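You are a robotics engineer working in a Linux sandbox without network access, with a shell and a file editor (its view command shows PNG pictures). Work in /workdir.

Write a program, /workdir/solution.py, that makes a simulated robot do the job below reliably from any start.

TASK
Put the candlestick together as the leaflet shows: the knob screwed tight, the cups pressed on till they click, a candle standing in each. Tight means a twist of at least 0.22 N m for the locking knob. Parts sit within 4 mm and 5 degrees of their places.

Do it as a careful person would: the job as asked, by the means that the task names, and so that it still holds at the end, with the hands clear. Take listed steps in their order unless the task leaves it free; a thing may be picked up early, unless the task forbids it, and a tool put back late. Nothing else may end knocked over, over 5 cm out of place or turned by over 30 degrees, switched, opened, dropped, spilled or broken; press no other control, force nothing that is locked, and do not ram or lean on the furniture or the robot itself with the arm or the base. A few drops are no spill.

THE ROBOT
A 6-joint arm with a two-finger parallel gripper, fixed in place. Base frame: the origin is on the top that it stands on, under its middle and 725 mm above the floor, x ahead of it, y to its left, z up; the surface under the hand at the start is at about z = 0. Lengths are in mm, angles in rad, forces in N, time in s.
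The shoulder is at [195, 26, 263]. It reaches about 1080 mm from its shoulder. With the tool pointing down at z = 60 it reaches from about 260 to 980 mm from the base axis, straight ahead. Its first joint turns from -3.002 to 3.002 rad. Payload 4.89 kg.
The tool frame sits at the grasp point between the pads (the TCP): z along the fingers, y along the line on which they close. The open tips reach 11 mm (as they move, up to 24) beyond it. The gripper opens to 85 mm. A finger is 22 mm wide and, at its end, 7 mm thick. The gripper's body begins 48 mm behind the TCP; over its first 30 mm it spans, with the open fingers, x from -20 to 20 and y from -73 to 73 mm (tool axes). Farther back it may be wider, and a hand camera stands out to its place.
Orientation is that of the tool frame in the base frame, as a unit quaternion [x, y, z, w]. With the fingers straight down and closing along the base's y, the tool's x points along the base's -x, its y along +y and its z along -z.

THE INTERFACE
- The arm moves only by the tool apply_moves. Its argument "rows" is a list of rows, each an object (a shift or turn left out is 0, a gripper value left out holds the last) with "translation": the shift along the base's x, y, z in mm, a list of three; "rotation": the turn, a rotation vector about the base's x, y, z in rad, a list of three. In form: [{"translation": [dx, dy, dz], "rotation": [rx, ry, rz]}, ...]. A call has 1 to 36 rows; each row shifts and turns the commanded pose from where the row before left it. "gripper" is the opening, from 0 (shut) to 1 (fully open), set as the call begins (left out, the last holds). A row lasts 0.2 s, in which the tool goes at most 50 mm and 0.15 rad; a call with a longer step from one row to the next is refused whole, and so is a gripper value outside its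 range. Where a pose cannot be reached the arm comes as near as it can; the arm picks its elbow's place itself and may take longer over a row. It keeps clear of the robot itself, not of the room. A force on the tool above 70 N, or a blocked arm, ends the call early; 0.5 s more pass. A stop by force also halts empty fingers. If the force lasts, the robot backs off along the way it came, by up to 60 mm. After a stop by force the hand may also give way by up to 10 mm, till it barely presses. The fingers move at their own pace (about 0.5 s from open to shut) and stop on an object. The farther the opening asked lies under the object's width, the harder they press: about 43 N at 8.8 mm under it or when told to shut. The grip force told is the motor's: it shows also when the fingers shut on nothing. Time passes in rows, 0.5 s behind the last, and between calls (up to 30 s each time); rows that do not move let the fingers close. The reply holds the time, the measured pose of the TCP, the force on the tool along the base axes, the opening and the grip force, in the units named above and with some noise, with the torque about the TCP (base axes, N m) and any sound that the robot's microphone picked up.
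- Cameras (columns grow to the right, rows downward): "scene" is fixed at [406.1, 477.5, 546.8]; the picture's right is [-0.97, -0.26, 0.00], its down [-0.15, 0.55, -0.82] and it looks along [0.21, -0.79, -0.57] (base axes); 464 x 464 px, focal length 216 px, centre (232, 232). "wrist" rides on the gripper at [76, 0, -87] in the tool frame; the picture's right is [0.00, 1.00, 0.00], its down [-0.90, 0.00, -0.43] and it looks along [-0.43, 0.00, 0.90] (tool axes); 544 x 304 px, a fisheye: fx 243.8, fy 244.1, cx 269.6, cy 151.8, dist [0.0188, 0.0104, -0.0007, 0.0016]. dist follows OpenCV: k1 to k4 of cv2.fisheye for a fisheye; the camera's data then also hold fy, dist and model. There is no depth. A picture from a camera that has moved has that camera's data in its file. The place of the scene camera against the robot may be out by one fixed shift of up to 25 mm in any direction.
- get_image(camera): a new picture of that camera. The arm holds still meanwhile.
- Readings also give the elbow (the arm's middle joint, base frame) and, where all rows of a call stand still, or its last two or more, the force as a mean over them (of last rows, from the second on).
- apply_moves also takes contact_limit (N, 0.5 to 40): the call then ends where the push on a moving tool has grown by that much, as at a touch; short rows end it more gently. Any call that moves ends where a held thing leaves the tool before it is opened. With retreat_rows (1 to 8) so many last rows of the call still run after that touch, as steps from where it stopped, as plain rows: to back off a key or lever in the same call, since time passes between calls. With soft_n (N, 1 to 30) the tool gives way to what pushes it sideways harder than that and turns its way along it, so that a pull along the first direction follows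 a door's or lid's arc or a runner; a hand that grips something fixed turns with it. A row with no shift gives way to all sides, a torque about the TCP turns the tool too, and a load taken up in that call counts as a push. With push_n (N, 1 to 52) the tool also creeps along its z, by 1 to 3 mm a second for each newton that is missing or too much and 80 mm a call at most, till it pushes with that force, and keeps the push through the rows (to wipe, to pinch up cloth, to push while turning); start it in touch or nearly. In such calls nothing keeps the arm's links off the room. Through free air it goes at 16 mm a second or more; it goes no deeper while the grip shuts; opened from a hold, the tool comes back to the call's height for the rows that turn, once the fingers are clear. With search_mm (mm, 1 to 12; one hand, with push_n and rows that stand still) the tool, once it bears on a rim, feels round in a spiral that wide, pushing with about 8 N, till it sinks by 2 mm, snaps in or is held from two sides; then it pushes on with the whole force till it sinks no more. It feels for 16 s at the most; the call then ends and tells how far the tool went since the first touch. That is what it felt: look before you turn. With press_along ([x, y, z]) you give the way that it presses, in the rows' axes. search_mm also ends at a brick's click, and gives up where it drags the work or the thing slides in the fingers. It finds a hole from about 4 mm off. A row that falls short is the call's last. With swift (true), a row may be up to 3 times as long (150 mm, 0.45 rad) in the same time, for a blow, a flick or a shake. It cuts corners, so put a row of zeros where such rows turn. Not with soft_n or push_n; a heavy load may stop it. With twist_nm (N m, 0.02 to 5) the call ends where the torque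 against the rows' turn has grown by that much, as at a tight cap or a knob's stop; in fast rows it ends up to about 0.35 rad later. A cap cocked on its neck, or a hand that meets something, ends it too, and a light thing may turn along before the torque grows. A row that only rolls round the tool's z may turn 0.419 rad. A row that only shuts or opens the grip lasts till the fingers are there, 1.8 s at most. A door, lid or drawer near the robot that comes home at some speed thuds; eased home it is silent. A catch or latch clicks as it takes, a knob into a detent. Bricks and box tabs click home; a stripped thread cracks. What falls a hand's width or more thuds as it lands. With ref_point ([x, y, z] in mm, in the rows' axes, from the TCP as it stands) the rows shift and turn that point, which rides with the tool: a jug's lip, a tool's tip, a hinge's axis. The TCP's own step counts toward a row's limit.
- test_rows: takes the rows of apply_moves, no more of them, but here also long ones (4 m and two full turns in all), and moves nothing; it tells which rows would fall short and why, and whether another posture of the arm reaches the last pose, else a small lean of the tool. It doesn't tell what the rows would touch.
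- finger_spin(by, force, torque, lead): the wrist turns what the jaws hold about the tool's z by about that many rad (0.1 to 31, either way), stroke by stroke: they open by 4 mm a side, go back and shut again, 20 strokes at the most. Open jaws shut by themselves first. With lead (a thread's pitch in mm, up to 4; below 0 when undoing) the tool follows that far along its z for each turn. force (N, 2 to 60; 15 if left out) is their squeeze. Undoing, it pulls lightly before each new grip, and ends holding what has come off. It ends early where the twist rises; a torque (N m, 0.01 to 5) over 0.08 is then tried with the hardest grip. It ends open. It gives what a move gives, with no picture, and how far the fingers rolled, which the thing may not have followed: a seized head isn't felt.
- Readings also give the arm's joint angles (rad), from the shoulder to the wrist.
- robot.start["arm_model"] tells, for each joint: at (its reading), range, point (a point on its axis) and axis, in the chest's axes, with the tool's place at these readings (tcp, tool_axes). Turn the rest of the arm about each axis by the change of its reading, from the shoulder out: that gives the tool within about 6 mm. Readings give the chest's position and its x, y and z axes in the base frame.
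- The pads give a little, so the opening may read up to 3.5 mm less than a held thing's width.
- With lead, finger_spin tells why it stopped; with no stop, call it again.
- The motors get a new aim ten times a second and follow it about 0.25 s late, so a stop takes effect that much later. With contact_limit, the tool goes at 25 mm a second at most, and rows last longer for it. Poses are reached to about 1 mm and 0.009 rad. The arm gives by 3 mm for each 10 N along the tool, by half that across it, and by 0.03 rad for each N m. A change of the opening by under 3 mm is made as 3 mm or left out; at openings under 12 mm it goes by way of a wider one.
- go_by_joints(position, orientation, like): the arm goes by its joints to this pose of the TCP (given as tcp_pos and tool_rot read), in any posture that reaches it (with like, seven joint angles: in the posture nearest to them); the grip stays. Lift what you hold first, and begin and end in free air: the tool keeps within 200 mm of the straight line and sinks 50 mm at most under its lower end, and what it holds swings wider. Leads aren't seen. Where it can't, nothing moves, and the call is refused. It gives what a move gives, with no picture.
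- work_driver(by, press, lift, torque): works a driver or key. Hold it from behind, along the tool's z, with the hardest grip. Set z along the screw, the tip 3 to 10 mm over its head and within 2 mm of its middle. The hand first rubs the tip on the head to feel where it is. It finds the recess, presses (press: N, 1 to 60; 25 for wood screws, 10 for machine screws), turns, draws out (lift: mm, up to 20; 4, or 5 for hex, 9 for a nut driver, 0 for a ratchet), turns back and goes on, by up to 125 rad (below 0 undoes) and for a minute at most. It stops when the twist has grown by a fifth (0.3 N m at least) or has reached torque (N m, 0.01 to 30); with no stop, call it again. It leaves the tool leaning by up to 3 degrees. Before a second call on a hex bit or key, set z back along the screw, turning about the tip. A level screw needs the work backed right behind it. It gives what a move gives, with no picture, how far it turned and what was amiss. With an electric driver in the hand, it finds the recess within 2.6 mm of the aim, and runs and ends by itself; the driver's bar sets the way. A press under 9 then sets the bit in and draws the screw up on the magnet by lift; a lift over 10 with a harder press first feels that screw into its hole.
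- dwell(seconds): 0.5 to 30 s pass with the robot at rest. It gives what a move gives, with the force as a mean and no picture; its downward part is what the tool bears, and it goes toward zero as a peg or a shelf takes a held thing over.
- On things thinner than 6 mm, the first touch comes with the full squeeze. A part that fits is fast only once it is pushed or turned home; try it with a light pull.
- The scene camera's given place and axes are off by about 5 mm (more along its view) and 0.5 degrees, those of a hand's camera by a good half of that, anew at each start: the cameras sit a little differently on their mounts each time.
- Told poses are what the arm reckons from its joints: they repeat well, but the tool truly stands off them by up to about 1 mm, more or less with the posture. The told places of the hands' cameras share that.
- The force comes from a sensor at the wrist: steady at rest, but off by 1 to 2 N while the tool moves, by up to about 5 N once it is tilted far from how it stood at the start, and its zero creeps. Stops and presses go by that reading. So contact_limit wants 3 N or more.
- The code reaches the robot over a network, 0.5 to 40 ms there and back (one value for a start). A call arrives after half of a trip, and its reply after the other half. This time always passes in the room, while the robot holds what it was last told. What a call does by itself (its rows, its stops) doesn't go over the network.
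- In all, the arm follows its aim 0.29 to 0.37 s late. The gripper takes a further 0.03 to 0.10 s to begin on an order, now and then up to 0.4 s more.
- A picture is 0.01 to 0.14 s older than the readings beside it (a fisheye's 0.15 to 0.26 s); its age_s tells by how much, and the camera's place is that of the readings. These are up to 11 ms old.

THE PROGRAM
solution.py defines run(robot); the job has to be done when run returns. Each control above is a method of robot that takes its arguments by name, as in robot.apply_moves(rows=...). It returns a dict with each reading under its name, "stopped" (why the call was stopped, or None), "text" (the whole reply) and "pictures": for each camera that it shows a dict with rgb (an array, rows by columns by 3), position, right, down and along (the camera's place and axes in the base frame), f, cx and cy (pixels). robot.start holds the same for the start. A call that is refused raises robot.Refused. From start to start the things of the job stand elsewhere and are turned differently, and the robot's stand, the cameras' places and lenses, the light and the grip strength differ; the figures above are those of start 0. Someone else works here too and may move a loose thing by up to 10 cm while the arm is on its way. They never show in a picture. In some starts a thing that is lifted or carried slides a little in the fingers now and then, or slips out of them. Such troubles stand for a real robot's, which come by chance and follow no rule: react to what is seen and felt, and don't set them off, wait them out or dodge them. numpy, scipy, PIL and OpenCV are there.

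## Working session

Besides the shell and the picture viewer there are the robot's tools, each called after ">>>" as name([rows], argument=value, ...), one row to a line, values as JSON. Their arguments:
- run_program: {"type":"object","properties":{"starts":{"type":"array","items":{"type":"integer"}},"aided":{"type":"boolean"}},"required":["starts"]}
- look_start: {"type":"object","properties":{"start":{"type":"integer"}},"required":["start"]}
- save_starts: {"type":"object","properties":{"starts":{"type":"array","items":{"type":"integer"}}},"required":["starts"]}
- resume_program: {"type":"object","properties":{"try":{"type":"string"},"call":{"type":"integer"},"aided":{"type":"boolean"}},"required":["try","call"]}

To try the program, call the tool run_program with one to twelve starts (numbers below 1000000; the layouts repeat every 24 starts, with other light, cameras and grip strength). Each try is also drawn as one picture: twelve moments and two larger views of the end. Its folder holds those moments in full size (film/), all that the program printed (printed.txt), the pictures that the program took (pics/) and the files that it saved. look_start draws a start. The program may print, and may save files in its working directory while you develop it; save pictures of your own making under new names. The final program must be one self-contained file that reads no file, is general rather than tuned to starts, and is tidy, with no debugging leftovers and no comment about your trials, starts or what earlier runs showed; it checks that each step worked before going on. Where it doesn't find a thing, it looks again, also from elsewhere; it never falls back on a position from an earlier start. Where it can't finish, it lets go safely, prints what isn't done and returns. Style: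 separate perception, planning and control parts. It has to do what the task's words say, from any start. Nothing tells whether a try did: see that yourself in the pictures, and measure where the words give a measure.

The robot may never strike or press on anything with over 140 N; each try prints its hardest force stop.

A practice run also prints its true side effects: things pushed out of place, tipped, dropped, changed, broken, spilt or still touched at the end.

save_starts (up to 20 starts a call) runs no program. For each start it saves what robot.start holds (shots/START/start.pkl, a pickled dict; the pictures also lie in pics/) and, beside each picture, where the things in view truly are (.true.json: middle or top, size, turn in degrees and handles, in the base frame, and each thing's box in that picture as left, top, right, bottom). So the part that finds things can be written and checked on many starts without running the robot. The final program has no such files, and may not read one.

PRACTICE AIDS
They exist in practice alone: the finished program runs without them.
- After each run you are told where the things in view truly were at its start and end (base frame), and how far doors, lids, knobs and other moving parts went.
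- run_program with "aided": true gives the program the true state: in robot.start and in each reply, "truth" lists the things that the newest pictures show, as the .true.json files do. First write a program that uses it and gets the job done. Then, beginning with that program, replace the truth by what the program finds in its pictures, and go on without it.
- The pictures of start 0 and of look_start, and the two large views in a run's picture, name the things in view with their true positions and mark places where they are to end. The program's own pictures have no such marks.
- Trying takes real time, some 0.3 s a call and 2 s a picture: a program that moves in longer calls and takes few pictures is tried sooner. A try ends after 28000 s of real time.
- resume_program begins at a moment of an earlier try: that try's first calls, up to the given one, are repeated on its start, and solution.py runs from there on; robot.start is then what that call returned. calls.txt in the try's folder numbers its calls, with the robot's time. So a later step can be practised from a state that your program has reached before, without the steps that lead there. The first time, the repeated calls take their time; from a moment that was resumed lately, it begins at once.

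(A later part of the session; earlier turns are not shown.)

```bash
cd /workdir; cat src/f_recognise.py src/g_kin.py
```

```text
# ======================================================================================
# Perception: telling where the parts are
# ======================================================================================

SURE = 0.55       # the quality of a fit that can be trusted
LIKELY = 0.35     # ... and of one that is better than no measurement


def nearest_views(views, point, solids, count=3):
    seeing = [view for view in views if view.sees(point[None], solids)[0]]
    return sorted(seeing, key=lambda view: norm(view.eye - point))[:count]


def overlap(first, second):
    """The share of the first solid that lies within the second."""
    points = carry(inverse(second[1]) @ first[1], first[0].filling(6))
    return float(np.mean(second[0].distance(points) < 1))


def levelled(shape, pose):
    """The same pose of a round shape, turned about its axis so that its x lies level."""
    if shape.period:
        return pose
    axis = pose[:3, 2]
    across = unit(np.cross(axis, UP)) if 0.05 < tilt_of(pose) < 3.09 else unit(EX - axis * axis[0])
    return frame(np.c_[across, np.cross(axis, across), axis], pose[:3, 3])


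def either_way_up(shape, fit, fit_from, margin):
    """This fit or, if it is better by a margin, the fit of a candle turned end for end."""
    if shape is not CANDLE:
        return fit
    other = fit_from(turned(fit.pose, np.pi * fit.pose[:3, 0], carry(fit.pose, shape.middle)))
    return other if other.quality > fit.quality + margin else fit


def colour_evidence(shape, view, others):
    """For each pixel: from -0.5 to 0.5 as it has the shape's colour; 0 where that tells nothing."""
    seen = view.field()
    view.cover(seen, [solid for solid in others if solid[0].colour == shape.colour])
    return seen * (ramp(view.colour(shape.colour), 0.1, 0.6) - 0.5)


def colour_heap(shape, near, views, others):
    """The middle of the space round a point that has the shape's colour in the views, or None."""
    steps = np.arange(-130, 131, 4.0)
    grid = np.stack(np.meshgrid(near[0] + steps, near[1] + steps, np.arange(3, near[2] + 70, 4.0)), axis=-1)
    votes = np.array([sample(colour_evidence(shape, view, others), view.project(grid)) for view in views])
    filled = (votes.sum(0) > 0.7) & (votes.min(0) > -0.3)
    density = gaussian_filter(filled.astype(float), shape.reach / 10) * (1 - np.linalg.norm(grid - near, axis=-1) / 400)
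    heap = filled & (np.linalg.norm(grid - grid.reshape(-1, 3)[density.argmax()], axis=-1) < 1.3 * shape.reach)
    return grid[heap].mean(0) if heap.sum() > 20 else None


def rank_silhouettes(shape, stances, shifts, views, others):
    """The stances, each moved by the shift at which it covers most of its colour and least else; best first."""
    points = shape.filling(round(shape.reach / 18, 1))
    points = points[points[:, 2] > shape.bare]
    evidence = [cv2.copyMakeBorder(colour_evidence(shape, view, others), *[200] * 4, 0) for view in views]
    ranked = []
    for stance in stances:
        scores, middle = -1e6 * (shape.underside(stance) + shifts[:, 2] < -8), carry(stance, shape.middle)
        for view, image in zip(views, evidence):
            pixels = np.clip(view.project(carry(stance, points)) + 200.5, 50, np.array(image.shape[::-1]) - 50).astype(int)
            low, high = pixels.min(0), pixels.max(0) + 1
            mask = np.zeros((high - low)[::-1], np.float32)
            mask[pixels[:, 1] - low[1], pixels[:, 0] - low[0]] = 1
            mask = cv2.morphologyEx(mask, cv2.MORPH_CLOSE, np.ones((3, 3)))
            table = cv2.matchTemplate(image[low[1] - 48:high[1] + 48, low[0] - 48:high[0] + 48], mask, cv2.TM_CCORR)
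            scores += sample(table, view.project(middle + shifts) - view.project(middle) + 48)
        ranked.append((scores.max(), shifted(stance, shifts[scores.argmax()])))
    return [pose for _, pose in sorted(ranked, key=lambda pair: -pair[0])]


def fit_resting(kind, pose, views, others, windows=(10, 6, 4, 2.5)):
    """Fit a part that rests about as given; an upright one may be on the table or in its holder."""
    shape, standing = kind.shape, tilt_of(pose) < 0.3
    doubt = [6, 6, 0.3, 0, 0, 0.1 if shape.period or not standing else 0.0]
    rises = [height - shape.underside(pose) for height in {0.0, kind.raised}]
    rises = rises if standing and shape.underside(pose) < 20 else [0.0]
    fits = [(best_fit(shape, [shifted(pose, rise * UP)], views, doubt, others, windows), rise) for rise in rises]
    return max(fits, key=lambda pair: pair[0].quality + 0.1 * (abs(pair[1]) < 3))[0]


def fit_anyhow(kind, pose, views, others):
    """Fit a part that lies in any way near this pose, from views of several sides."""
    shape, middle = kind.shape, carry(pose, kind.shape.middle)

    def ranked(stances, sideways, upward):
        return rank_silhouettes(shape, stances, np.array(list(product(sideways, sideways, upward)), float), views, others)

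    def polished(guesses):
        return best_fit(shape, guesses, views, [4, 4, 3, 0.15, 0.15, 0.15], others, (6, 4, 2.5))

    tilts = (0.0, *kind.rests) if shape.period else deg(np.arange(0, 181, 15))
    height = shape.underside(pose) - 8 if shape.underside(pose) > 45 else 0.0
    stances = [resting(shape, middle, yaw, tilt, height) for tilt in tilts
               for yaw in np.linspace(0, 2 * np.pi, 36 if shape.period else int(24 * np.sin(tilt)) + 1, False)]
    fit = polished([pose] + ranked(stances, range(-20, 21, 2), range(0, 31, 3))[:8])
    heap = colour_heap(shape, middle, views, others) if fit.quality < SURE + 0.1 else None
    if heap is not None:
        rotations = Rotation.random(2000 if shape.period else 250, 0).as_matrix()
        stances = [frame(rotation, heap - rotation @ shape.middle) for rotation in rotations]
        stances = [turned(stance, deg(vector), carry(stance, shape.middle))
                   for stance in ranked(stances, range(-24, 25, 4), range(-24, 25, 4))[:12]
                   for vector in product((-9, 0, 9), repeat=3)]
        fit = best_of([fit, polished(ranked(stances, range(-8, 9, 2), range(-8, 9, 2))[:16])])
    return either_way_up(shape, fit, lambda guess: polished([guess]), 0.0)


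def spot_parts(chart, kind, count, ruled_out, fallen):
    """The likeliest places of up to so many parts of a kind; with fallen, lying ones are looked for too."""
    shape, found = kind.shape, []
    stances = [(0.0, kind.raised * (kind is not CUPS))] + [(tilt, 0.0) for tilt in kind.rests if fallen and shape.reach > 40]
    for tilt, height in stances:
        spots = [(score, pose, carry(pose, shape.middle)) for score, pose in chart.spot(shape, tilt, height)]
        spots = [spot for spot in spots if norm((spot[2] - SHOULDER)[:2]) < 1100 and not ruled_out(spot[2])]
        for score, pose, middle in spots[:count + 3]:
            views = nearest_views(chart.views, middle, chart.blocking)
            if views:
                guesses = [pose, turned(pose, np.pi * UP, middle)] if shape.period or tilt else [pose]
                fit = best_of(fit_resting(kind, guess, views, chart.blocking, (5, 3, 2)) for guess in guesses)
                found.append((score * (fit.quality + 0.1), Part(kind, levelled(shape, fit.pose), fit.quality > SURE)))
    parts = []
    for merit, part in sorted(found, key=lambda pair: (not pair[1].sure, -pair[0])):
        if merit > 0.08 and all(overlap(part.solid, other.solid) < 0.04 for other in parts):
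            parts.append(part)
    note('spot', kind.name, [(round(m, 2), p.middle.round().tolist(), p.sure) for m, p in sorted(found, key=lambda pair: -pair[0])][:count + 2])  #DEV
    return parts[:count]


def spot_near(chart, shape, points, reach, least):
    """The best pose of a fixture that stands within reach of one of the points, or None."""
    for _, pose in chart.spot(shape, least=least):
        if any(norm((pose[:3, 3] - point)[:2]) < reach for point in points):
            return pose
    return None


def fit_held(shape, held, view):
    """Fit a held part, which may have slid or swung between the pads; its pose is in the tool's frame."""
    pads = 6.0 * UP
    options = dict(axes=view.tool[:3, :3], pivot=carry(inverse(held), pads))

    def fit_among(swings, slides_across, slides_out, looseness=0.04):
        guesses = [view.tool @ shifted(turned(held, deg(swing) * EY, pads), x * EX + z * UP)
                   for swing, x, z in product(swings, slides_across, slides_out)]
        return best_fit(shape, guesses, [view], [1.5, 0.4, 1.5, 0.004, looseness, 0.004], windows=(7, 4, 2.5, 1.5), **options)

    fit = fit_among((0, -7, 7), (0,), (0,))
    if fit.quality < 0.85:
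        wider = fit_among(range(-45, 46, 9), (0, -5, 5), (0, 6, 12, 18))
        fit = wider if wider.quality > fit.quality + 0.04 else fit
    if angle_between(fit.pose[:3, 2], (view.tool @ held)[:3, 2]) < deg(3.2):
        steady = fit_among((0,), (0,), (0,), 0.004)
        fit = steady if steady.quality > fit.quality - 0.15 else fit
    return Fit(inverse(view.tool) @ fit.pose, fit.quality)


def fit_in_place(shape, pose, views, others):
    """Fit the foot or a mounted part, which should be very near this pose."""
    doubt = [2, 2, 0.1, 0, 0, 0.03] if shape is FOOT else [2, 2, 0.5, 0.015, 0.015, 0.03 * bool(shape.period)]

    def fit_from(guess):
        return best_of(best_fit(shape, [guess], views, doubt, others, windows) for windows in ((4, 2.5), (10, 6, 4, 2.5)))

    return either_way_up(shape, fit_from(pose), fit_from, 0.05)


def fit_foot(views, guess, others):
    """Fit the foot near a guess, in whichever way it is turned."""
    plate = fit_shape(FOOT.plate, guess, views, [10, 10, 0.1, 0, 0, 0], [(post(40, FOOT_TOP), guess)], (14, 8, 5, 3))
    guesses = [turned(plate.pose, deg(yaw) * UP) for yaw in range(-45, 45, 9)]
    return best_fit(FOOT, guesses, views, [2, 2, 0.1, 0, 0, 0.1], others, (6, 4, 3))


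def sits_at(shape, pose, seat):
    """Whether a part is down in a seat and straight; the seat's place is less certain than its height."""
    askew = norm(turn_vector(pose[:3, :3] @ seat[:3, :3].T)) if shape.period else tilt_of(pose)
    offset = carry(pose, shape.middle) - carry(seat, shape.middle)
    return norm(offset[:2]) < 8 and abs(offset[2]) < 4 and askew < deg(5)


# ======================================================================================
# Planning: the arm's reach and its ways through the air
# ======================================================================================

SHOULDER = np.array([60.0, 0.0, 263.0])
UPPER_ARM, FOREARM, WRIST_LINK, TOOL_LENGTH = 425.0, 392.0, 100.0, 242.0
WRIST_SIDE, WRIST_WIDTH = 134.0, 127.0      # tool and forearm lie in two planes beside the first axis
ROLL_LIMIT = 3.0
REARING_LIMIT = 190.0       # how far the elbow may lean back: a wall may stand close behind the robot
SWING_LIMIT = -1.86         # beyond this the forearm meets the robot's mast
TOOL_DOWN = np.diag([-1.0, 1.0, -1.0])


class Posture:
    """How the arm stands for each of the given tool poses."""

    def __init__(self, poses):
        axis = poses[..., :3, 2]
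        self.wrist = poses[..., :3, 3] - TOOL_LENGTH * axis
        self.swing = self.swing_for(self.wrist)
        ahead = np.stack([np.cos(self.swing), np.sin(self.swing), 0 * self.swing], axis=-1)
        left = np.cross(UP, ahead)
        link = unit(np.cross(axis, left))
        self.pitch = np.arctan2(-link[..., 2], (link * ahead).sum(-1))
        self.bank = np.arcsin(np.clip((axis * left).sum(-1), -1, 1))
        self.roll = np.arctan2((poses[..., :3, 1] * link).sum(-1), -(poses[..., :3, 0] * link).sum(-1))
        middle = self.wrist - WRIST_LINK * link
        self.housings = np.stack([self.wrist, middle, middle - WRIST_WIDTH * left], axis=-2)
        forward, rise = ((middle - SHOULDER) * ahead).sum(-1), middle[..., 2] - SHOULDER[2]
        self.span = np.hypot(forward, rise)
        cosine = (UPPER_ARM ** 2 + self.span ** 2 - FOREARM ** 2) / (2 * UPPER_ARM * self.span)
        self.rearing = -UPPER_ARM * np.cos(np.arctan2(rise, forward) + np.arccos(np.clip(cosine, -1, 1)))
        self.radius = np.linalg.norm((self.wrist - SHOULDER)[..., :2], axis=-1)
        self.reachable = ((self.span < UPPER_ARM + FOREARM - 6) & (self.span > 135) & (self.radius > WRIST_SIDE + 40)
                          & (np.abs(self.roll) < ROLL_LIMIT) & (np.abs(self.bank) < 1.15)
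                          & (self.rearing < REARING_LIMIT) & (self.swing > SWING_LIMIT))
        self.easy = self.reachable & (self.rearing < REARING_LIMIT - 70) & (self.swing > SWING_LIMIT + 0.04)

    @staticmethod
    def swing_for(wrist):
        offset = wrist - SHOULDER
        radius = np.maximum(np.hypot(offset[..., 0], offset[..., 1]), WRIST_SIDE)
        return np.arctan2(offset[..., 1], offset[..., 0]) - np.arcsin(WRIST_SIDE / radius)


def glide(start, goal, step=48.0):
    """Tool poses, a row apart, on a line that bends round the robot and turns the wrist evenly."""
    ends = Posture(np.array([start, goal]))
    share = np.linspace(0, 1, 200)[:, None]
    wrist = (1 - share) * ends.wrist[0] + share * ends.wrist[1]
    outward = (wrist - SHOULDER) * [1, 1, 0]
    lack = np.minimum((1 - share) * ends.radius[0] + share * ends.radius[1], 430) - np.linalg.norm(outward, axis=1, keepdims=True)
    wrist += unit(outward) * np.maximum(lack, 0)
    angles = np.c_[ends.pitch, ends.bank, -ends.roll]
    rotations = (Rotation.from_rotvec(Posture.swing_for(wrist)[:, None] * UP)
                 * Rotation.from_euler('YXZ', (1 - share) * angles[0] + share * angles[1]))
    axes = rotations.as_matrix() @ TOOL_DOWN
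    places = wrist + TOOL_LENGTH * axes[:, :, 2]
    effort = np.r_[0, np.cumsum(np.maximum(np.linalg.norm(np.diff(places, axis=0), axis=1) / step,
                                           (rotations[1:] * rotations[:-1].inv()).magnitude() / 0.14))]
    marks = np.linspace(0, effort[-1], int(effort[-1] * 1.06) + 2)[1:-1]
    return [frame(axes[k], places[k]) for k in np.searchsorted(effort, marks)] + [goal]
```

```bash
cd /workdir; cat src/h_plan.py
```

```text
# ======================================================================================
# Planning: room for the hand, routes, viewpoints, grips and placings
# ======================================================================================

SPARE = 18.0          # how much wider than a part the fingers open
STANDOFF = 70.0       # how far behind a grip the hand stops to look
SHOVE = 60.0          # how far a part that cannot be gripped is shoved ...
RUN_UP = 16.0         # ... and from how far behind it the fingers start
HEADROOM = 105.0      # nothing that stands loose on the table is higher


@lru_cache(maxsize=None)
def hand_balls(width):
    """Balls (x, y, z, radius) in the tool's frame that fill the hand; the far ones are oversize."""
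    half, tip = width / 2, tip_reach(width)
    finger = [(x * PAD_HALF, half + y, tip, 0.0) for x in (-1, 1) for y in (0, 7)]
    for back in (4, 10, 17, 24, 31):
        radius = 3.3 + 0.1 * back
        finger += [(x * (PAD_HALF - radius), half + radius, tip - back, radius) for x in (-1, 0, 1)]
    finger += [(0, half + 14, tip - 52, 19), (0, 0.6 * half + 32, tip - 75, 23), (0, 50, -80, 26), (0, 18, -68, 24)]
    body = [(0, 0, -112, 48), (0, 0, -155, 48), (0, 0, -200, 52), (76, 0, -90, 28), (60, 0, -118, 32), (-50, 0, -100, 33)]
    return np.vstack([finger, np.array(finger) * [1, -1, 1, 1], body])


def part_balls(shape, pose):
    points = carry(pose, shape.filling(7))
    return np.c_[points, np.full(len(points), 3.5)]


def clearance(poses, balls, solids, floor=0.0):
    """For each tool pose: the least gap, up to 40, from the balls and the wrist to the solids and a floor."""
    poses = np.asarray(poses).reshape(-1, 4, 4)
    centres = np.einsum('nij,bj->nbi', poses[:, :3, :3], balls[:, :3]) + poses[:, None, :3, 3]
    centres = np.concatenate([centres, Posture(poses).housings], axis=1)
    radii = np.broadcast_to(np.r_[balls[:, 3], [68.0] * 3], centres.shape[:2])
    gaps = np.minimum(centres[..., 2] - radii - floor, 40.0)
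    for shape, pose in solids:
        near = np.linalg.norm(centres - carry(pose, shape.middle), axis=-1) < shape.reach + radii + 40
        gaps[near] = np.minimum(gaps[near], shape.distance(carry(inverse(pose), centres[near])) - radii[near])
    return gaps.min(axis=1)


def backed(poses, back, lift=0.0):
    """Tool poses drawn back along their own axis and lifted."""
    poses = np.array(poses)
    poses[..., :3, 3] += lift * UP - back * poses[..., :3, 2]
    return poses


def working_room(poses, width, lift, solids):
    """For each pose: the least gap as the open hand comes or goes along its axis, and as the shut one rises."""
    stations = ([(width + SPARE, back, 0) for back in np.linspace(0, STANDOFF, 6)]
                + [(width, 0, share * lift) for share in (0, 0.5, 1)])
    gaps = np.full(len(poses), np.inf)
    for opening, back, rise in stations:
        free = gaps > 0
        gaps[free] = np.minimum(gaps[free], clearance(backed(poses[free], back, rise), hand_balls(round(opening)), solids))
    return gaps


def line(*corners, step=12.0):
    """Closely spaced poses on the straight lines through the given ones."""
    poses = [corners[0]]
    for start, goal in zip(corners, corners[1:]):
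        shift, vector = goal[:3, 3] - start[:3, 3], turn_vector(goal[:3, :3] @ start[:3, :3].T)
        count = int(max(norm(shift), 150 * norm(vector)) / step) + 1
        poses += [shifted(turned(start, vector * k / count), shift * k / count) for k in range(1, count + 1)]
    return poses


def within_reach(pose):
    """The pose, moved towards the middle of the arm's range as far as need be."""
    outward = unit((pose[:3, 3] - SHOULDER) * [1, 1, 0])
    inward = outward * np.sign(500 - norm((pose[:3, 3] - SHOULDER)[:2]))
    steps = sorted(product(range(0, 400, 10), range(0, 300, 20)), key=norm)
    options = np.array([shifted(pose, radial * inward + sideways * np.cross(UP, outward)) for radial, sideways in steps])
    return options[Posture(options).easy.argmax()]


def climb(pose, lift):
    """Poses that rise from this one by so much, straight up for as long as the arm can."""
    if lift <= 0:
        return [pose]
    straight = np.array([shifted(pose, rise * UP) for rise in np.r_[np.arange(0, lift, 10), lift]])
    reachable = Posture(straight).reachable
    if reachable.all():
        return [pose, straight[-1]]
    return [pose, straight[max(reachable.argmin() - 1, 0)], within_reach(straight[-1])]


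def plan_route(start, goal, balls, solids):
    """Tool poses that lead to the goal: up, across above everything, and down; None if there is no way."""
    def room(poses, floor=0.0):
        return clearance(poses, balls, solids, floor).min()

    def way_up(pose, height):
        back = -pose[:3, 2]
        for dodge in [0 * back, 50 * back, 110 * back] + [30 * level(k * np.pi / 3) for k in range(6)]:
            drawn = shifted(pose, dodge)
            lowest = (carry(drawn, balls[:, :3])[:, 2] - balls[:, 3]).min()
            poses = [pose] * int(dodge.any()) + climb(drawn, height - lowest)
            if (not dodge.any() or Posture(drawn).reachable) and room(line(*poses)) > least:
                return poses
        return None

    at_ends = room([start, goal]) - 0.5
    least = min(2.0, at_ends)
    direct = line(start, goal)
    if len(direct) < 7 and room(direct) > least:
        return [goal]
    options = []
    for height in (135, 170, 210, 250, 300, 360):
        up, down = way_up(start, height), way_up(goal, height)
        across = up and down and glide(up[-1], down[-1])
        if across and Posture(np.array(across)).reachable[2:].all():
            options.append((room(up[-1:] + across, HEADROOM), up[1:] + across + down[-2::-1] * (len(down) > 1)))
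            if options[-1][0] > 25:
                break
    gap, route = max(options, key=lambda option: option[0], default=(-np.inf, None))
    return route if gap > min(8.0, at_ends) else None


def viewpoint(target, heading, lean, distance):
    """The tool pose that has the target in the middle of the picture."""
    camera = frame(pointing_down(heading, lean)) @ CAMERA_MOUNT
    return frame(pointing_down(heading, lean), target - distance * camera[:3, 2] - camera[:3, 3])


def plan_viewpoints(world, target, heading, lean, distance, balls, floor):
    """Free viewpoints with a clear sight of the target, those nearest to the wished one first."""
    solids = world.obstacles()
    changes = sorted(product(np.arange(-3, 3.1, 0.4) + 0.2, (0, -0.25, 0.25, -0.5, 0.5), (0, 40, 90, 160)),
                     key=lambda change: abs(change[0]) + 2.5 * abs(change[1]) + change[2] / 100)
    poses = np.array([viewpoint(target, heading + a, lean + b, distance + c) for a, b, c in changes])
    poses = poses[Posture(poses).easy]
    poses = poses[(clearance(poses, balls, solids) > 26) & (clearance(poses, balls, [], floor) > 10)]
    blocking = [(shape, pose) for shape, pose in solids if shape.distance(carry(inverse(pose), target[None]))[0] > 12]
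    eyes = (poses @ CAMERA_MOUNT)[:, None, :3, 3]
    rays = eyes + np.linspace(0, 0.92, 30)[:, None] * (target - eyes)
    blocked = np.any([shape.distance(carry(inverse(pose), rays)).min(axis=1) < 2 for shape, pose in blocking], axis=0)
    return list(poses[np.argsort(blocked, kind='stable')])


def strain(poses, here):
    """A cost for nearing the arm's limits, and for rolling the wrist far from where it is."""
    posture = Posture(poses)
    return (2 * np.abs(posture.roll - Posture(here).roll) + 12 * ramp(np.abs(posture.roll), 2.6, ROLL_LIMIT)
            + 12 * ramp(posture.span, 770, 811) + 12 * ramp(posture.radius, 260, 175)
            + 12 * ramp(posture.rearing, 40, REARING_LIMIT) + 12 * ramp(posture.swing, SWING_LIMIT + 0.1, SWING_LIMIT))


def crowding(gaps):
    return np.where(gaps < 0.8, np.inf, 25 * ramp(gaps, 2.2, 0.8) + 10 * ramp(gaps, 12, 0))


@dataclass
class Placing:
    cost: float
    tool: np.ndarray      # the tool as it lets go
    hover: float          # from how far above it comes down
    index: int = None     # the seat, or None on the table

    @property
    def way(self):
        return [backed(self.tool, 0, self.hover), self.tool, backed(self.tool, STANDOFF)]


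def rank_placings(world, targets, extra, held, width, hover, here, indices):
    """Placings that bring the held part to the target poses, best first."""
    poses = np.array(targets) @ inverse(held)
    usable = np.flatnonzero(Posture(poses).reachable & Posture(backed(poses, 0, hover)).reachable
                            & Posture(backed(poses, STANDOFF)).reachable & (poses[:, 2, 2] < -0.3))
    poses = poses[usable]
    gaps = working_room(poses, width, hover, world.obstacles())
    costs = np.asarray(extra)[usable] + crowding(gaps) + strain(poses, here)
    return [Placing(costs[k], poses[k], hover, indices[usable[k]]) for k in np.argsort(costs) if np.isfinite(costs[k])]


def plan_mounts(world, kind, held, width, here, taken=None):
    """Ways to bring a part, held at this pose in the tool's frame, to a free seat."""
    if kind is not world.due() or angle_between(held[:3, 2], -UP) > kind.most_lean:
        return []
    spins = [0.0] if kind.shape.period else np.arange(0, 6.28, deg(15))
    indices, targets = zip(*[(index, world.seat(kind, index) @ upright(0, 0, 0, spin))
                             for index in world.free_seats(kind) for spin in spins])
    tools = np.array(targets) @ inverse(held)
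    extra = np.zeros(len(targets))
    for part in world.loose:      # a seat over a part that is still to be fetched is better filled late
        if part.kind is kind and part is not taken and not kind.shape.period:
            extra += 40 * ramp(np.linalg.norm((np.array(targets)[:, :3, 3] - part.middle)[:, :2], axis=1), 130, 50)
    if kind is CUPS:      # the camera should see the arm from its side
        askew = [wrap(bearing(-tool[:3, 0]) - bearing(world.seat(kind, k)[:3, 0])) for k, tool in zip(indices, tools)]
        extra += 14 * np.abs(np.abs(askew) - deg(60))
    if kind is KNOBS:     # the wrist should have room for a first turn
        extra += 30 * ramp(Posture(tools).roll, -0.5, 0.5)
    return rank_placings(world, targets, extra, held, width, kind.hover, here, indices)


def free_places(world, count=6):
    """Places among the things on the table where it is bare and in easy reach."""
    chart = world.chart
    bare = cv2.blur(chart.layer('table', 0), (15, 15))[::6, ::6]
    places = np.stack([chart.X[::6, ::6], chart.Y[::6, ::6], np.full(bare.shape, 8.0)], axis=-1)[bare > 0.3]
    tools = np.array([frame(pointing_down(yaw), place + 60 * UP) for place, yaw in zip(places, Posture.swing_for(places))])
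    posture = Posture(tools.reshape(-1, 4, 4))
    handy = posture.easy & (posture.swing > SWING_LIMIT + 0.15) & (clearance(tools, hand_balls(50), world.surroundings()) > 15)
    gaps = np.min([shape.distance(carry(inverse(pose), places)) for shape, pose in world.solids()], axis=0)
    from_foot, from_shoulder = (np.linalg.norm((places - point)[:, :2], axis=1) for point in (world.foot[:3, 3], SHOULDER))
    merits = (np.minimum(gaps, 130) + 100 * bare[bare > 0.3] - 2 * np.maximum(220 - from_foot, 0)
              - np.maximum(230 - world.beyond.distance(places), 0)
              - 0.5 * np.maximum(from_foot - 300, 0) - 0.5 * np.maximum(np.abs(from_shoulder - 540) - 100, 0))
    chosen = []
    for k in np.argsort(-merits):
        if len(chosen) < count and handy[k] and gaps[k] > 60 and all(norm(places[k] - other) > 70 for other in chosen):
            chosen.append(places[k])
    return chosen


def plan_put_downs(world, kind, held, width, here, places, former_tilt):
    """Ways to put a held part on the table: standing, lying with its top to the robot, or just as it hangs."""
    jaws, targets, extra = bearing(held[1, :3]), [], []
    for (rank, place), tilt, yaw in product(enumerate(places), (0.0, *kind.rests), np.arange(0, 6.28, deg(30))):
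        lying = 50 + 20 * abs(tilt) + 150 * (abs(tilt) > former_tilt - deg(20)) if tilt else 0.0
        for spin in (-jaws, np.pi - jaws) if tilt and not kind.shape.period else (0.0,):
            targets.append(resting(kind.shape, place, yaw, tilt, spin=spin))
            extra.append(3 * rank + lying + 10 * targets[-1][:2, 2] @ unit((place - SHOULDER)[:2]))
    for place, yaw in product(places, np.arange(0, 6.28, deg(60))):
        hanging = frame(pointing_down(yaw), place) @ held
        targets.append(shifted(hanging, -kind.shape.underside(hanging) * UP))
        extra.append(400.0)
    return rank_placings(world, targets, extra, held, width, 50.0, here, [None] * len(targets)) if targets else []


@dataclass
class Pick:
    cost: float
    grip: Grip
    tool: np.ndarray      # the tool as it grips
    lift: float           # how far the part has to rise before it is free

    @property
    def way(self):
        return [backed(self.tool, STANDOFF), self.tool, backed(self.tool, 0, self.lift), backed(self.tool, 40, self.lift)]


def plan_picks(world, part, here, ignored=()):
    """Ways to grip a loose part from which it can be mounted, or else put down better; best first."""
    kind, solids = part.kind, world.obstacles(part, *ignored)
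    underside = kind.shape.underside(part.pose)
    lift = max(32.0, kind.entry + 6) if underside > 45 else 32.0 if underside > 3 else 8.0
    picks = []
    for width in {grip.width for grip in kind.grips}:
        choice = [grip for grip in kind.grips if grip.width == width]
        poses = part.pose @ np.array([grip.pose for grip in choice])
        usable = np.flatnonzero((poses[:, 2, 2] < -0.45) & (np.abs(poses[:, 2, 1]) < 0.5) & Posture(poses).reachable
                                & Posture(backed(poses, STANDOFF)).reachable & Posture(backed(poses, 40, lift)).reachable)
        poses = poses[usable]
        gaps = np.minimum(working_room(poses, width, lift, solids),
                          clearance(backed(poses, 40, lift), hand_balls(round(width)), solids))
        costs = crowding(gaps) + strain(poses, here) + 40 * np.abs(poses[:, 2, 1])
        picks += [Pick(cost + choice[k].cost, choice[k], pose, lift)
                  for k, pose, cost in zip(usable, poses, costs) if np.isfinite(cost)]
    places, onward, best = None, {}, np.inf
    for pick in sorted(picks, key=lambda pick: pick.cost):
        grip = pick.grip
        if grip.family not in onward and pick.cost < best + 30:
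            held = inverse(grip.pose)
            placings, detour = plan_mounts(world, kind, held, grip.width, pick.tool, part), 0.0
            if not placings:
                places = places or free_places(world)
                placings = plan_put_downs(world, kind, held, grip.width, pick.tool, places, tilt_of(part.pose))
                detour = 60.0
            onward[grip.family] = detour + placings[0].cost if placings else np.inf
        pick.cost += onward.get(grip.family, np.inf)
        best = min(best, pick.cost)
    return sorted((pick for pick in picks if np.isfinite(pick.cost)), key=lambda pick: pick.cost)


def shoving_ways(part, ahead, solids):
    """Ways (above, behind, through, up) for the shut fingers to shove a part along, and the room on each."""
    body, balls = carry(part.pose, part.kind.shape.filling(4)), hand_balls(0)
    hands = np.array([frame(pointing_down(deg(heading), lean))
                      for heading, lean in product(range(0, 360, 30), (0, 0.3, -0.3, 0.6, -0.6, 0.9, -0.9))])
    hands = backed(hands, tip_reach(0))
    hands[:, 2, 3] -= [(carry(pose, balls[:, :3])[:, 2] - balls[:, 3]).min() for pose in hands]
    body = body[np.abs((body - part.middle) @ np.cross(UP, ahead)) < 14]
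    ways = [np.zeros((0, 4, 4, 4))]
    for height in np.arange(part.kind.shape.underside(part.pose) + 4, body[:, 2].max(initial=0) - 2, 12)[:3]:
        rear = ((body[body[:, 2] > height] - part.middle) @ ahead).min() - 10
        behind, through = backed(hands, 0, height), backed(hands, 0, height)
        behind[:, :2, 3] += (part.middle + (rear - RUN_UP) * ahead)[:2]
        through[:, :2, 3] += (part.middle + (rear + SHOVE) * ahead)[:2]
        ways.append(np.stack([backed(behind, STANDOFF), behind, through, backed(through, STANDOFF)], axis=1))
    ways = np.concatenate(ways)
    ways = ways[Posture(ways).reachable.all(axis=1)]
    room = np.full(len(ways), np.inf)
    for leg, share in product(range(3), np.linspace(0, 1, 5)):
        poses = (1 - share) * ways[room > 0, leg] + share * ways[room > 0, leg + 1]
        room[room > 0] = np.minimum(room[room > 0], clearance(poses, balls, solids + [part.solid] * (leg == 0)))
    return ways, room


def plan_shoves(world, part, here):
    """Ways to shove a part out into the open, best first."""
    solids, places = world.obstacles(part), free_places(world)
    body, found, costs = carry(part.pose, part.kind.shape.filling(4)), [], []
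    for ahead in map(level, deg(np.arange(0, 360, 20))):
        gaps = [min(shape.distance(carry(inverse(pose), body + distance * ahead)).min() for shape, pose in solids)
                for distance in np.linspace(0, SHOVE, 6)]
        if min(gaps) < min(gaps[0], 0) - 1.5 or not places:
            continue
        ways, room = shoving_ways(part, ahead, solids)
        if room.max(initial=0) < 1:
            continue
        moved = Part(part.kind, shifted(part.pose, SHOVE * ahead))
        before, after = (min(norm(p.middle - place) for place in places) for p in (part, moved))
        gain = before - after + 150 * bool(plan_picks(world, moved, here, [part]))
        if gain > 0:
            behind = ways[:, 1]
            found += list(ways)
            costs += list(crowding(room) + strain(behind, here) + 20 * behind[:, 2, 2] + behind[:, 2, 3] - 0.6 * gain)
    return [list(found[k]) for k in np.argsort(costs) if np.isfinite(costs[k])]


def aligned(tool, held, target, round_part):
    """The tool pose nearest to this one that puts the held part at the target."""
    if not round_part:
        return target @ inverse(held)
    part = tool @ held
    part = turned(part, unit(np.cross(part[:3, 2], target[:3, 2])) * angle_between(part[:3, 2], target[:3, 2]))
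    return frame(part[:3, :3], target[:3, 3]) @ inverse(held)
```

```bash
cd /workdir; cat src/i_hand.py src/j_scout.py
```

```text
# ======================================================================================
# Control: the hand
# ======================================================================================

STILL = {'translation': [0.0, 0.0, 0.0]}
FULL_OPENING, LOOKING_OPENING = 85.0, 14.0
MOST_KNOCKS = 3
GIVE = np.array([0.15, 0.15, 0.3])      # mm that the arm gives for each N


class Failure(Exception):
    """The job cannot go on."""


class Setback(Exception):
    """A step did not work, and may be tried again."""


class Hindered(Setback):
    """A move through what seemed free air fell short."""


class Lost(Setback):
    """A part has gone from the fingers or from its place, and has to be looked for."""

    def __init__(self, part, how):
        super().__init__(f'the {part.kind.name} {how}')
        self.part = part


def rows_through(poses, step=49.5, angle=0.148):
    """Rows that lead from the first pose through the others in straight lines."""
    rows = []
    for start, goal in zip(poses, poses[1:]):
        shift = goal[:3, 3] - start[:3, 3]
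        vector = turn_vector(goal[:3, :3] @ start[:3, :3].T)
        count = int(max(1, np.ceil(norm(shift) / step), np.ceil(norm(vector) / angle)))
        rows += [{'translation': (shift / count).tolist(), 'rotation': (vector / count).tolist()}] * count
    return rows


class Hand:
    """The robot's hand: moves to absolute poses, grips, feels, listens and takes pictures."""

    def __init__(self, robot, world):
        self.robot, self.world = robot, world
        self.reading = robot.start
        self.optics = Optics()
        self.settled = False
        self.held = None            # the held part, with its pose in the tool's frame
        self.held_width = 0.0
        self.free_force = np.zeros(3)
        self.clicked = False
        self.barred = []            # poses on the way to which the arm met something

    @property
    def pose(self):
        return frame(Rotation.from_quat(self.reading['tool_rot']).as_matrix(), self.reading['tcp_pos'])

    @property
    def width(self):
        return float(self.reading['grip_width'])

    @property
    def load(self):
        """The force on the tool beyond what it felt in free air."""
        return np.array(self.reading['force'], float) - self.free_force

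    def balls(self, opening=None):
        widths = {round(self.width), round(self.width if opening is None else opening)}
        return np.vstack([hand_balls(width) for width in widths] + ([part_balls(*self.held.solid)] if self.held else []))

    def call(self, name, **arguments):
        self.reading = getattr(self.robot, name)(**arguments)
        self.settled = False
        self.clicked |= bool(re.search(r'heard:.*(snap|click)', self.reading['text']))
        if self.held and (self.width < self.held_width - 6 or 'left the tool' in (self.reading['stopped'] or '')):
            part, self.held = Part(self.held.kind, self.pose @ self.held.pose, sure=False), None
            raise Lost(part, 'slipped out of the fingers')
        return self.reading['stopped']

    def run(self, rows, opening=None, **options):
        """Run rows; tells why they were cut short, if so."""
        if opening is not None:
            options['gripper'] = float(np.clip(opening / FULL_OPENING, 0, 1))
        for first in range(0, len(rows), 36):
            if self.call('apply_moves', rows=rows[first:first + 36], **options):
                return self.reading['stopped']
        self.settled = rows[-2:] == [STILL] * 2
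        return None

    def move(self, *goals, step=49.5, settle=0, opening=None):
        """Go through free air, by way of the poses."""
        stopped = self.run(rows_through([self.pose, *goals], step) + [STILL] * settle, opening)
        if stopped and self.held:
            self.run([STILL] * 2)
        if stopped or goals and norm(self.pose[:3, 3] - goals[-1][:3, 3]) > (5 if settle else 15):
            raise Hindered(f'a move fell short ({stopped})')

    def feel(self, *goals, limit, step=5.0):
        """Go gently by way of the poses, or until the push has grown by the limit."""
        return self.run(rows_through([self.pose, *goals], step), contact_limit=limit)

    def relieve(self):
        """Give way to what the tool presses on."""
        for _ in range(3):
            if norm(self.load) > 4:
                self.run([{'translation': (GIVE * self.load).tolist()}, STILL])

    def open_to(self, opening):
        self.held = None
        self.move(settle=2, opening=opening)

    def close_on(self, width):
        """Grip firmly; False if what is between the pads has another width."""
        self.move(settle=3, opening=max(width - 12, 0))
        return abs(self.width - width) < 0.1 * width + 1

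    def can_follow(self, poses):
        thinned = poses[:-6:len(poses) // 28 + 1] + poses[-6:]
        return not self.robot.test_rows(rows=rows_through([self.pose, *thinned], 1000, 3)).get('would fall short')

    def travel(self, ways, opening=None):
        """Go to the first pose of the first way that can be followed to its end; tells which."""
        balls, solids = self.balls(opening), self.world.obstacles()
        untried = [number for number, way in enumerate(ways) if not any(alike(way[0], pose, 60) for pose in self.barred)]
        for number in untried[:40]:
            first, *rest = ways[number]
            route = plan_route(self.pose, first, balls, solids)
            if route and self.can_follow(route + rest):
                self.follow(route, opening)
                self.free_force = np.array(self.reading['force'], float)
                return number
            note('no way', number, route is not None)  #DEV
        raise Setback('there is no free way for the arm')

    def follow(self, route, opening):
        """Go along a route; if something is in the way, go back along it and keep off its goal from now on."""
        poses = line(self.pose, *route, step=48.0)
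        try:
            self.move(*route, settle=2, opening=opening)
        except Hindered:
            self.barred.append(route[-1])
            if len(self.barred) > MOST_KNOCKS:
                raise Failure('the arm keeps meeting things that it does not see') from None
            reached = np.argmin([norm((pose - self.pose) * [200, 200, 200, 1]) for pose in poses])
            self.move(*poses[:reached][::-1], step=25, settle=2)
            raise

    def look(self):
        if not self.settled:
            self.move(settle=2)
        return View(self.robot.get_image(camera='wrist')['pictures']['wrist'], self.optics, self.width)


# ======================================================================================
# Control: looking for things
# ======================================================================================

def facing(point):
    """The camera's heading over a point when the wrist is not rolled."""
    return float(Posture.swing_for(point))


def towards(point, nearest, farthest):
    """The place on the table under a point, brought within these distances of the shoulder."""
    offset = (point - SHOULDER) * [1, 1, 0]
    return SHOULDER * [1, 1, 0] + unit(offset) * np.clip(norm(offset), nearest, farthest)


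class Scout:
    """Takes the camera to where things can be seen, and keeps the world up to date."""

    def __init__(self, hand, world):
        self.hand, self.world = hand, world
        self.misses = []        # (kind, place) where a close look showed no such part
        self.twists = deque([0.0, 0.8, -0.5])       # after a miss, the next close look is from other sides

    def view(self, target, heading, lean, distance, floor=HEADROOM):
        """A picture of the target from the wished viewpoint or the nearest free one."""
        hand = self.hand
        opening = None if hand.held else LOOKING_OPENING
        poses = plan_viewpoints(self.world, target, heading, lean, distance, hand.balls(opening), floor)
        hand.travel([[pose] for pose in poses], opening)
        view = hand.look()
        if hand.held:
            view.own_parts.append((hand.held.kind.shape, view.tool @ hand.held.pose))
        return view

    def overview(self, place, heading):
        """A picture of the table round a place, from high up."""
        target = towards(place, 330, 850)
        return self.view(target, heading + np.pi * (abs(wrap(heading - facing(target))) > 2.2), -0.3, 420)

    def views_round(self, target, distance, twist=0.0, floor=HEADROOM):
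        """Three pictures of the target, from different sides."""
        sides = [(-1.6, -0.3), (0.0, 0.35), (1.6, 0.0)][::1 if Posture(self.hand.pose).roll > 0 else -1]
        return [self.view(target, facing(target) + side + twist, lean, distance, floor) for side, lean in sides]

    def lookouts(self):
        """Places all round the work, to look at when something is missing."""
        home = bearing((self.hand.pose if self.world.foot is None else self.world.foot)[:3, 3] - SHOULDER)
        return [SHOULDER + radius * level(home + swing)
                for swing in (0, 0.6, -0.6, 1.2, -1.2) for radius in (380, 700) if abs(home + swing) < 2.1]

    def take_off(self):
        """Rise over all that may stand on the table and swing to the front; gives a place on the table there."""
        pose = self.hand.pose
        swing = float(Posture(pose).swing)
        angle, lift = np.clip(swing, -1.45, -0.3) - swing, max(330 - pose[2, 3], 0)
        self.hand.move(*[shifted(turned(pose, share * angle * UP, SHOULDER), min(3 * share, 1) * lift * UP)
                         for share in np.linspace(0, 1, 7)[1:]], opening=LOOKING_OPENING)
        return towards(self.hand.pose[:3, 3], 400, 430)

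    def first_look(self, place, side):
        """A picture from high over a place, for when nothing is known of the table yet."""
        rotation = pointing_down(facing(place) + side, -0.15)
        self.hand.travel([[within_reach(frame(rotation, place + height * UP))] for height in (400, 330, 470)])
        return self.hand.look()

    def place_leaflet(self, views):
        """Find the leaflet, and with it the wall behind it; False if these views do not show it."""
        pose = find_leaflet(Chart(views, STAND))
        note('leaflet', pose is not None and (pose[:2, 3], np.degrees(bearing(pose[:3, 0]))))  #DEV
        if pose is not None:
            self.world.fixtures.update({LEAFLET: pose, WALL: pose})
        return pose is not None

    def survey(self):
        """Find the leaflet and the foot, calibrate the camera on the foot, and find the parts."""
        hand, world, given = self.hand, self.world, self.hand.robot.start
        scene = View(given['pictures']['scene'], Optics())
        first = [scene, View(given['pictures']['wrist'], hand.optics, given['grip_width'])]
        start = self.take_off()
        views = [self.first_look(start, side) for side in (0.75, -0.75)]
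        hand.optics.learn_cast(views, towards(start, 0, 300))
        scene.optics.learn_cast([scene], towards(start, 0, 300))
        if not self.place_leaflet(first + views):
            views += [self.first_look(start, side) for side in (-2.2, 2.2)]
            self.place_leaflet(first + views)
        world.widen_table(Chart(first + views, world.surroundings()).bare_table())
        views += self.find_foot(first + views, self.calibrate)
        chart = Chart(views, world.surroundings() + world.candlestick())
        racks = [carry(pose, kind.shape.middle) for kind in (CANDLES, ARMS)
                 for _, pose in chart.spot(kind.shape, height=kind.raised, least=0.1)[:1]]
        heading = bearing(racks[0] - racks[-1]) + np.pi / 2 if racks else facing(start)
        places = racks[:1] + [world.foot[:3, 3]] + racks[1:]
        views += [self.overview(place + 80 * unit((start - place) * [1, 1, 0]), heading) for place in places]
        self.place_leaflet(first + views)
        self.take_stock(views)

    def calibrate(self, guess):
        views = self.views_round(guess[:3, 3] + 90 * UP, 170)
        self.hand.optics.error = np.eye(4)
        return calibrate_on_foot(views, guess), views

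    def find_foot(self, views, measure):
        """Spot the foot in these views or in new ones, and measure it from close by; gives the close views."""
        world, tried = self.world, []
        for place in self.lookouts():
            spots = [pose for _, pose in Chart(views, world.surroundings()).spot(FOOT.plate, least=0.12)
                     if 200 < norm((pose[:3, 3] - SHOULDER)[:2]) < 850 and all(norm(pose[:3, 3] - p) > 15 for p in tried)]
            if spots:
                tried.append(spots[0][:3, 3])
                fit, close = measure(spots[0])
                note('foot', tried[-1], fit.quality, fit.pose[:3, 3], self.hand.optics.error[:3, 3])  #DEV
                if fit.quality > SURE:
                    world.move_foot(fit.pose)
                    return close
                views = views + close
            views = views + [self.overview(place, facing(place) + 0.8)]
        raise Setback('the foot was not found')

    def find_foot_again(self):
        """Find the foot after it has been moved."""
        world, former = self.world, self.world.foot
        top = max(carry(pose, shape.corners)[:, 2].max() for shape, pose in world.candlestick())

        def measure(guess):
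            guess = frame(former[:3, :3], guess[:3, 3])
            views = self.views_round(guess[:3, 3] + 90 * UP, top + 120, floor=top)
            return fit_foot(views, guess, [(kind.shape, guess @ pose) for (kind, _), pose in world.mounted.items()]), views

        centre = former[:3, 3]
        self.find_foot([self.view(centre, facing(centre) + side, -0.3, 450, top) for side in (0.8, -0.8)], measure)

    def take_stock(self, views, fallen=None):
        """Find the loose parts anew; those of one kind may have fallen over."""
        world = self.world
        world.chart = chart = Chart(views, world.surroundings() + world.candlestick())
        world.widen_table(chart.bare_table())
        world.loose = []
        for kind in (ARMS, CANDLES, KNOBS, CUPS):
            def ruled_out(place):
                misses = sum(other is kind and norm((place - missed)[:2]) < 25 for other, missed in self.misses)
                return misses > 1 or world.beyond.distance(place) < 10

            count = len(world.free_seats(kind))
            parts = spot_parts(chart, kind, count, ruled_out, kind is fallen) if count else []
            world.loose += sorted(parts, key=lambda part: norm(part.middle - world.foot[:3, 3]))
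            if parts and kind.holder:
                pose = spot_near(chart, kind.holder, [part.middle for part in parts], 500 if kind is CUPS else 100, 0.3)
                if pose is not None:
                    world.holders[kind.holder] = pose
            if kind is CANDLES:
                chart.cover([part.solid for part in parts if part.sure])
        mug = spot_near(chart, MUG, [world.foot[:3, 3]], 900, 0.2)
        if mug is not None:
            world.fixtures[MUG] = mug

    def search(self, kind, near=None):
        """Look over the table again for parts of a kind, first round a given place; True if one is found."""
        if near is not None and self.search_seats(kind, near, 60):
            return True
        world, places = self.world, [] if near is None else [near]
        for place in [part.middle for part in world.loose] + [world.foot[:3, 3]]:
            if all(norm((place - other)[:2]) > 190 for other in places):
                places.append(place)
        views = [self.overview(places[0], facing(places[0]) - 0.9)]
        views += [self.overview(place, facing(place) + 0.9) for place in places]
        further = self.lookouts()
        while True:
            self.take_stock(views, kind)
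            if any([part.sure and tilt_of(part.pose) < 0.3 or self.examine(part) for part in world.loose_parts(kind)]):
                return True
            if not further:
                self.misses = []
                return self.search_seats(kind, world.foot[:3, 3], np.inf)
            views += [self.overview(place, facing(place) + side) for place, side in zip(further, (0.7, -0.7))]
            further = further[2:]

    def search_seats(self, kind, near, reach):
        """Look whether a part has come to rest on a free seat near a place."""
        for index in self.world.free_seats(kind):
            part = Part(kind, self.world.seat(kind, index), sure=False)
            if norm((part.middle - near)[:2]) < reach:
                self.world.loose.insert(0, part)
                if self.examine(part):
                    return True
        return False

    def examine(self, part):
        """Look at a loose part from three sides to learn how it lies; False, and forget it, if it is not there."""
        world, kind = self.world, part.kind
        views = self.views_round(part.middle, 230, self.twists[0])
        for shape, pose in world.holders.items():
            if shape.distance(carry(inverse(pose), part.middle[None]))[0] < 60:
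                fit = best_fit(shape, [pose], views, [6, 6, 0.1, 0, 0, 0.06], [other.solid for other in world.loose])
                note('holder', fit.quality, fit.pose[:3, 3] - pose[:3, 3])  #DEV
                world.holders[shape] = fit.pose if fit.quality > 0.3 else pose
        fit = fit_anyhow(kind, part.pose, views, world.solids(part))
        note('examined', kind.name, fit.quality, carry(fit.pose, kind.shape.middle), np.degrees(tilt_of(fit.pose)))  #DEV
        twin = any(overlap((kind.shape, fit.pose), solid) > 0.5 for solid in world.solids(part) if solid[0] is kind.shape)
        if fit.quality < SURE or twin:
            self.misses.append((kind, part.middle))
            self.twists.rotate(-1)
            world.forget(part)
            return False
        standing = tilt_of(fit.pose) < deg(4) and kind.shape.underside(fit.pose) < 20
        pose = straightened(fit.pose, carry(fit.pose, kind.shape.middle)) if standing else fit.pose
        part.pose, part.sure = levelled(kind.shape, shifted(pose, max(-kind.shape.underside(pose), 0) * UP)), True
        world.forget(*[other for other in world.loose if not other.sure and overlap(other.solid, part.solid) > 0.05])
        if part not in world.loose:
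            world.loose.insert(0, part)
        return True

    def confirm(self, kind, index, views):
        """Check that a mounted part sits at its seat; if not, it counts as loose again."""
        world = self.world
        seat = world.placed(kind, index)[1]
        fit = fit_in_place(kind.shape, seat, views, world.candlestick((kind, index)))
        note('confirm', kind.name, index, fit.quality, (inverse(seat) @ fit.pose)[:3, 3], np.degrees(tilt_of(fit.pose)))  #DEV
        if fit.quality > SURE and sits_at(kind.shape, fit.pose, seat):
            return True
        self.find_foot_again()
        seat = world.placed(kind, index)[1]
        part, was = Part(kind, seat, sure=False), world.mounted.pop((kind, index))
        world.loose.insert(0, part)
        if self.examine(part) and sits_at(kind.shape, part.pose, seat):
            world.forget(part)
            world.mounted[kind, index] = was
        return (kind, index) in world.mounted
```

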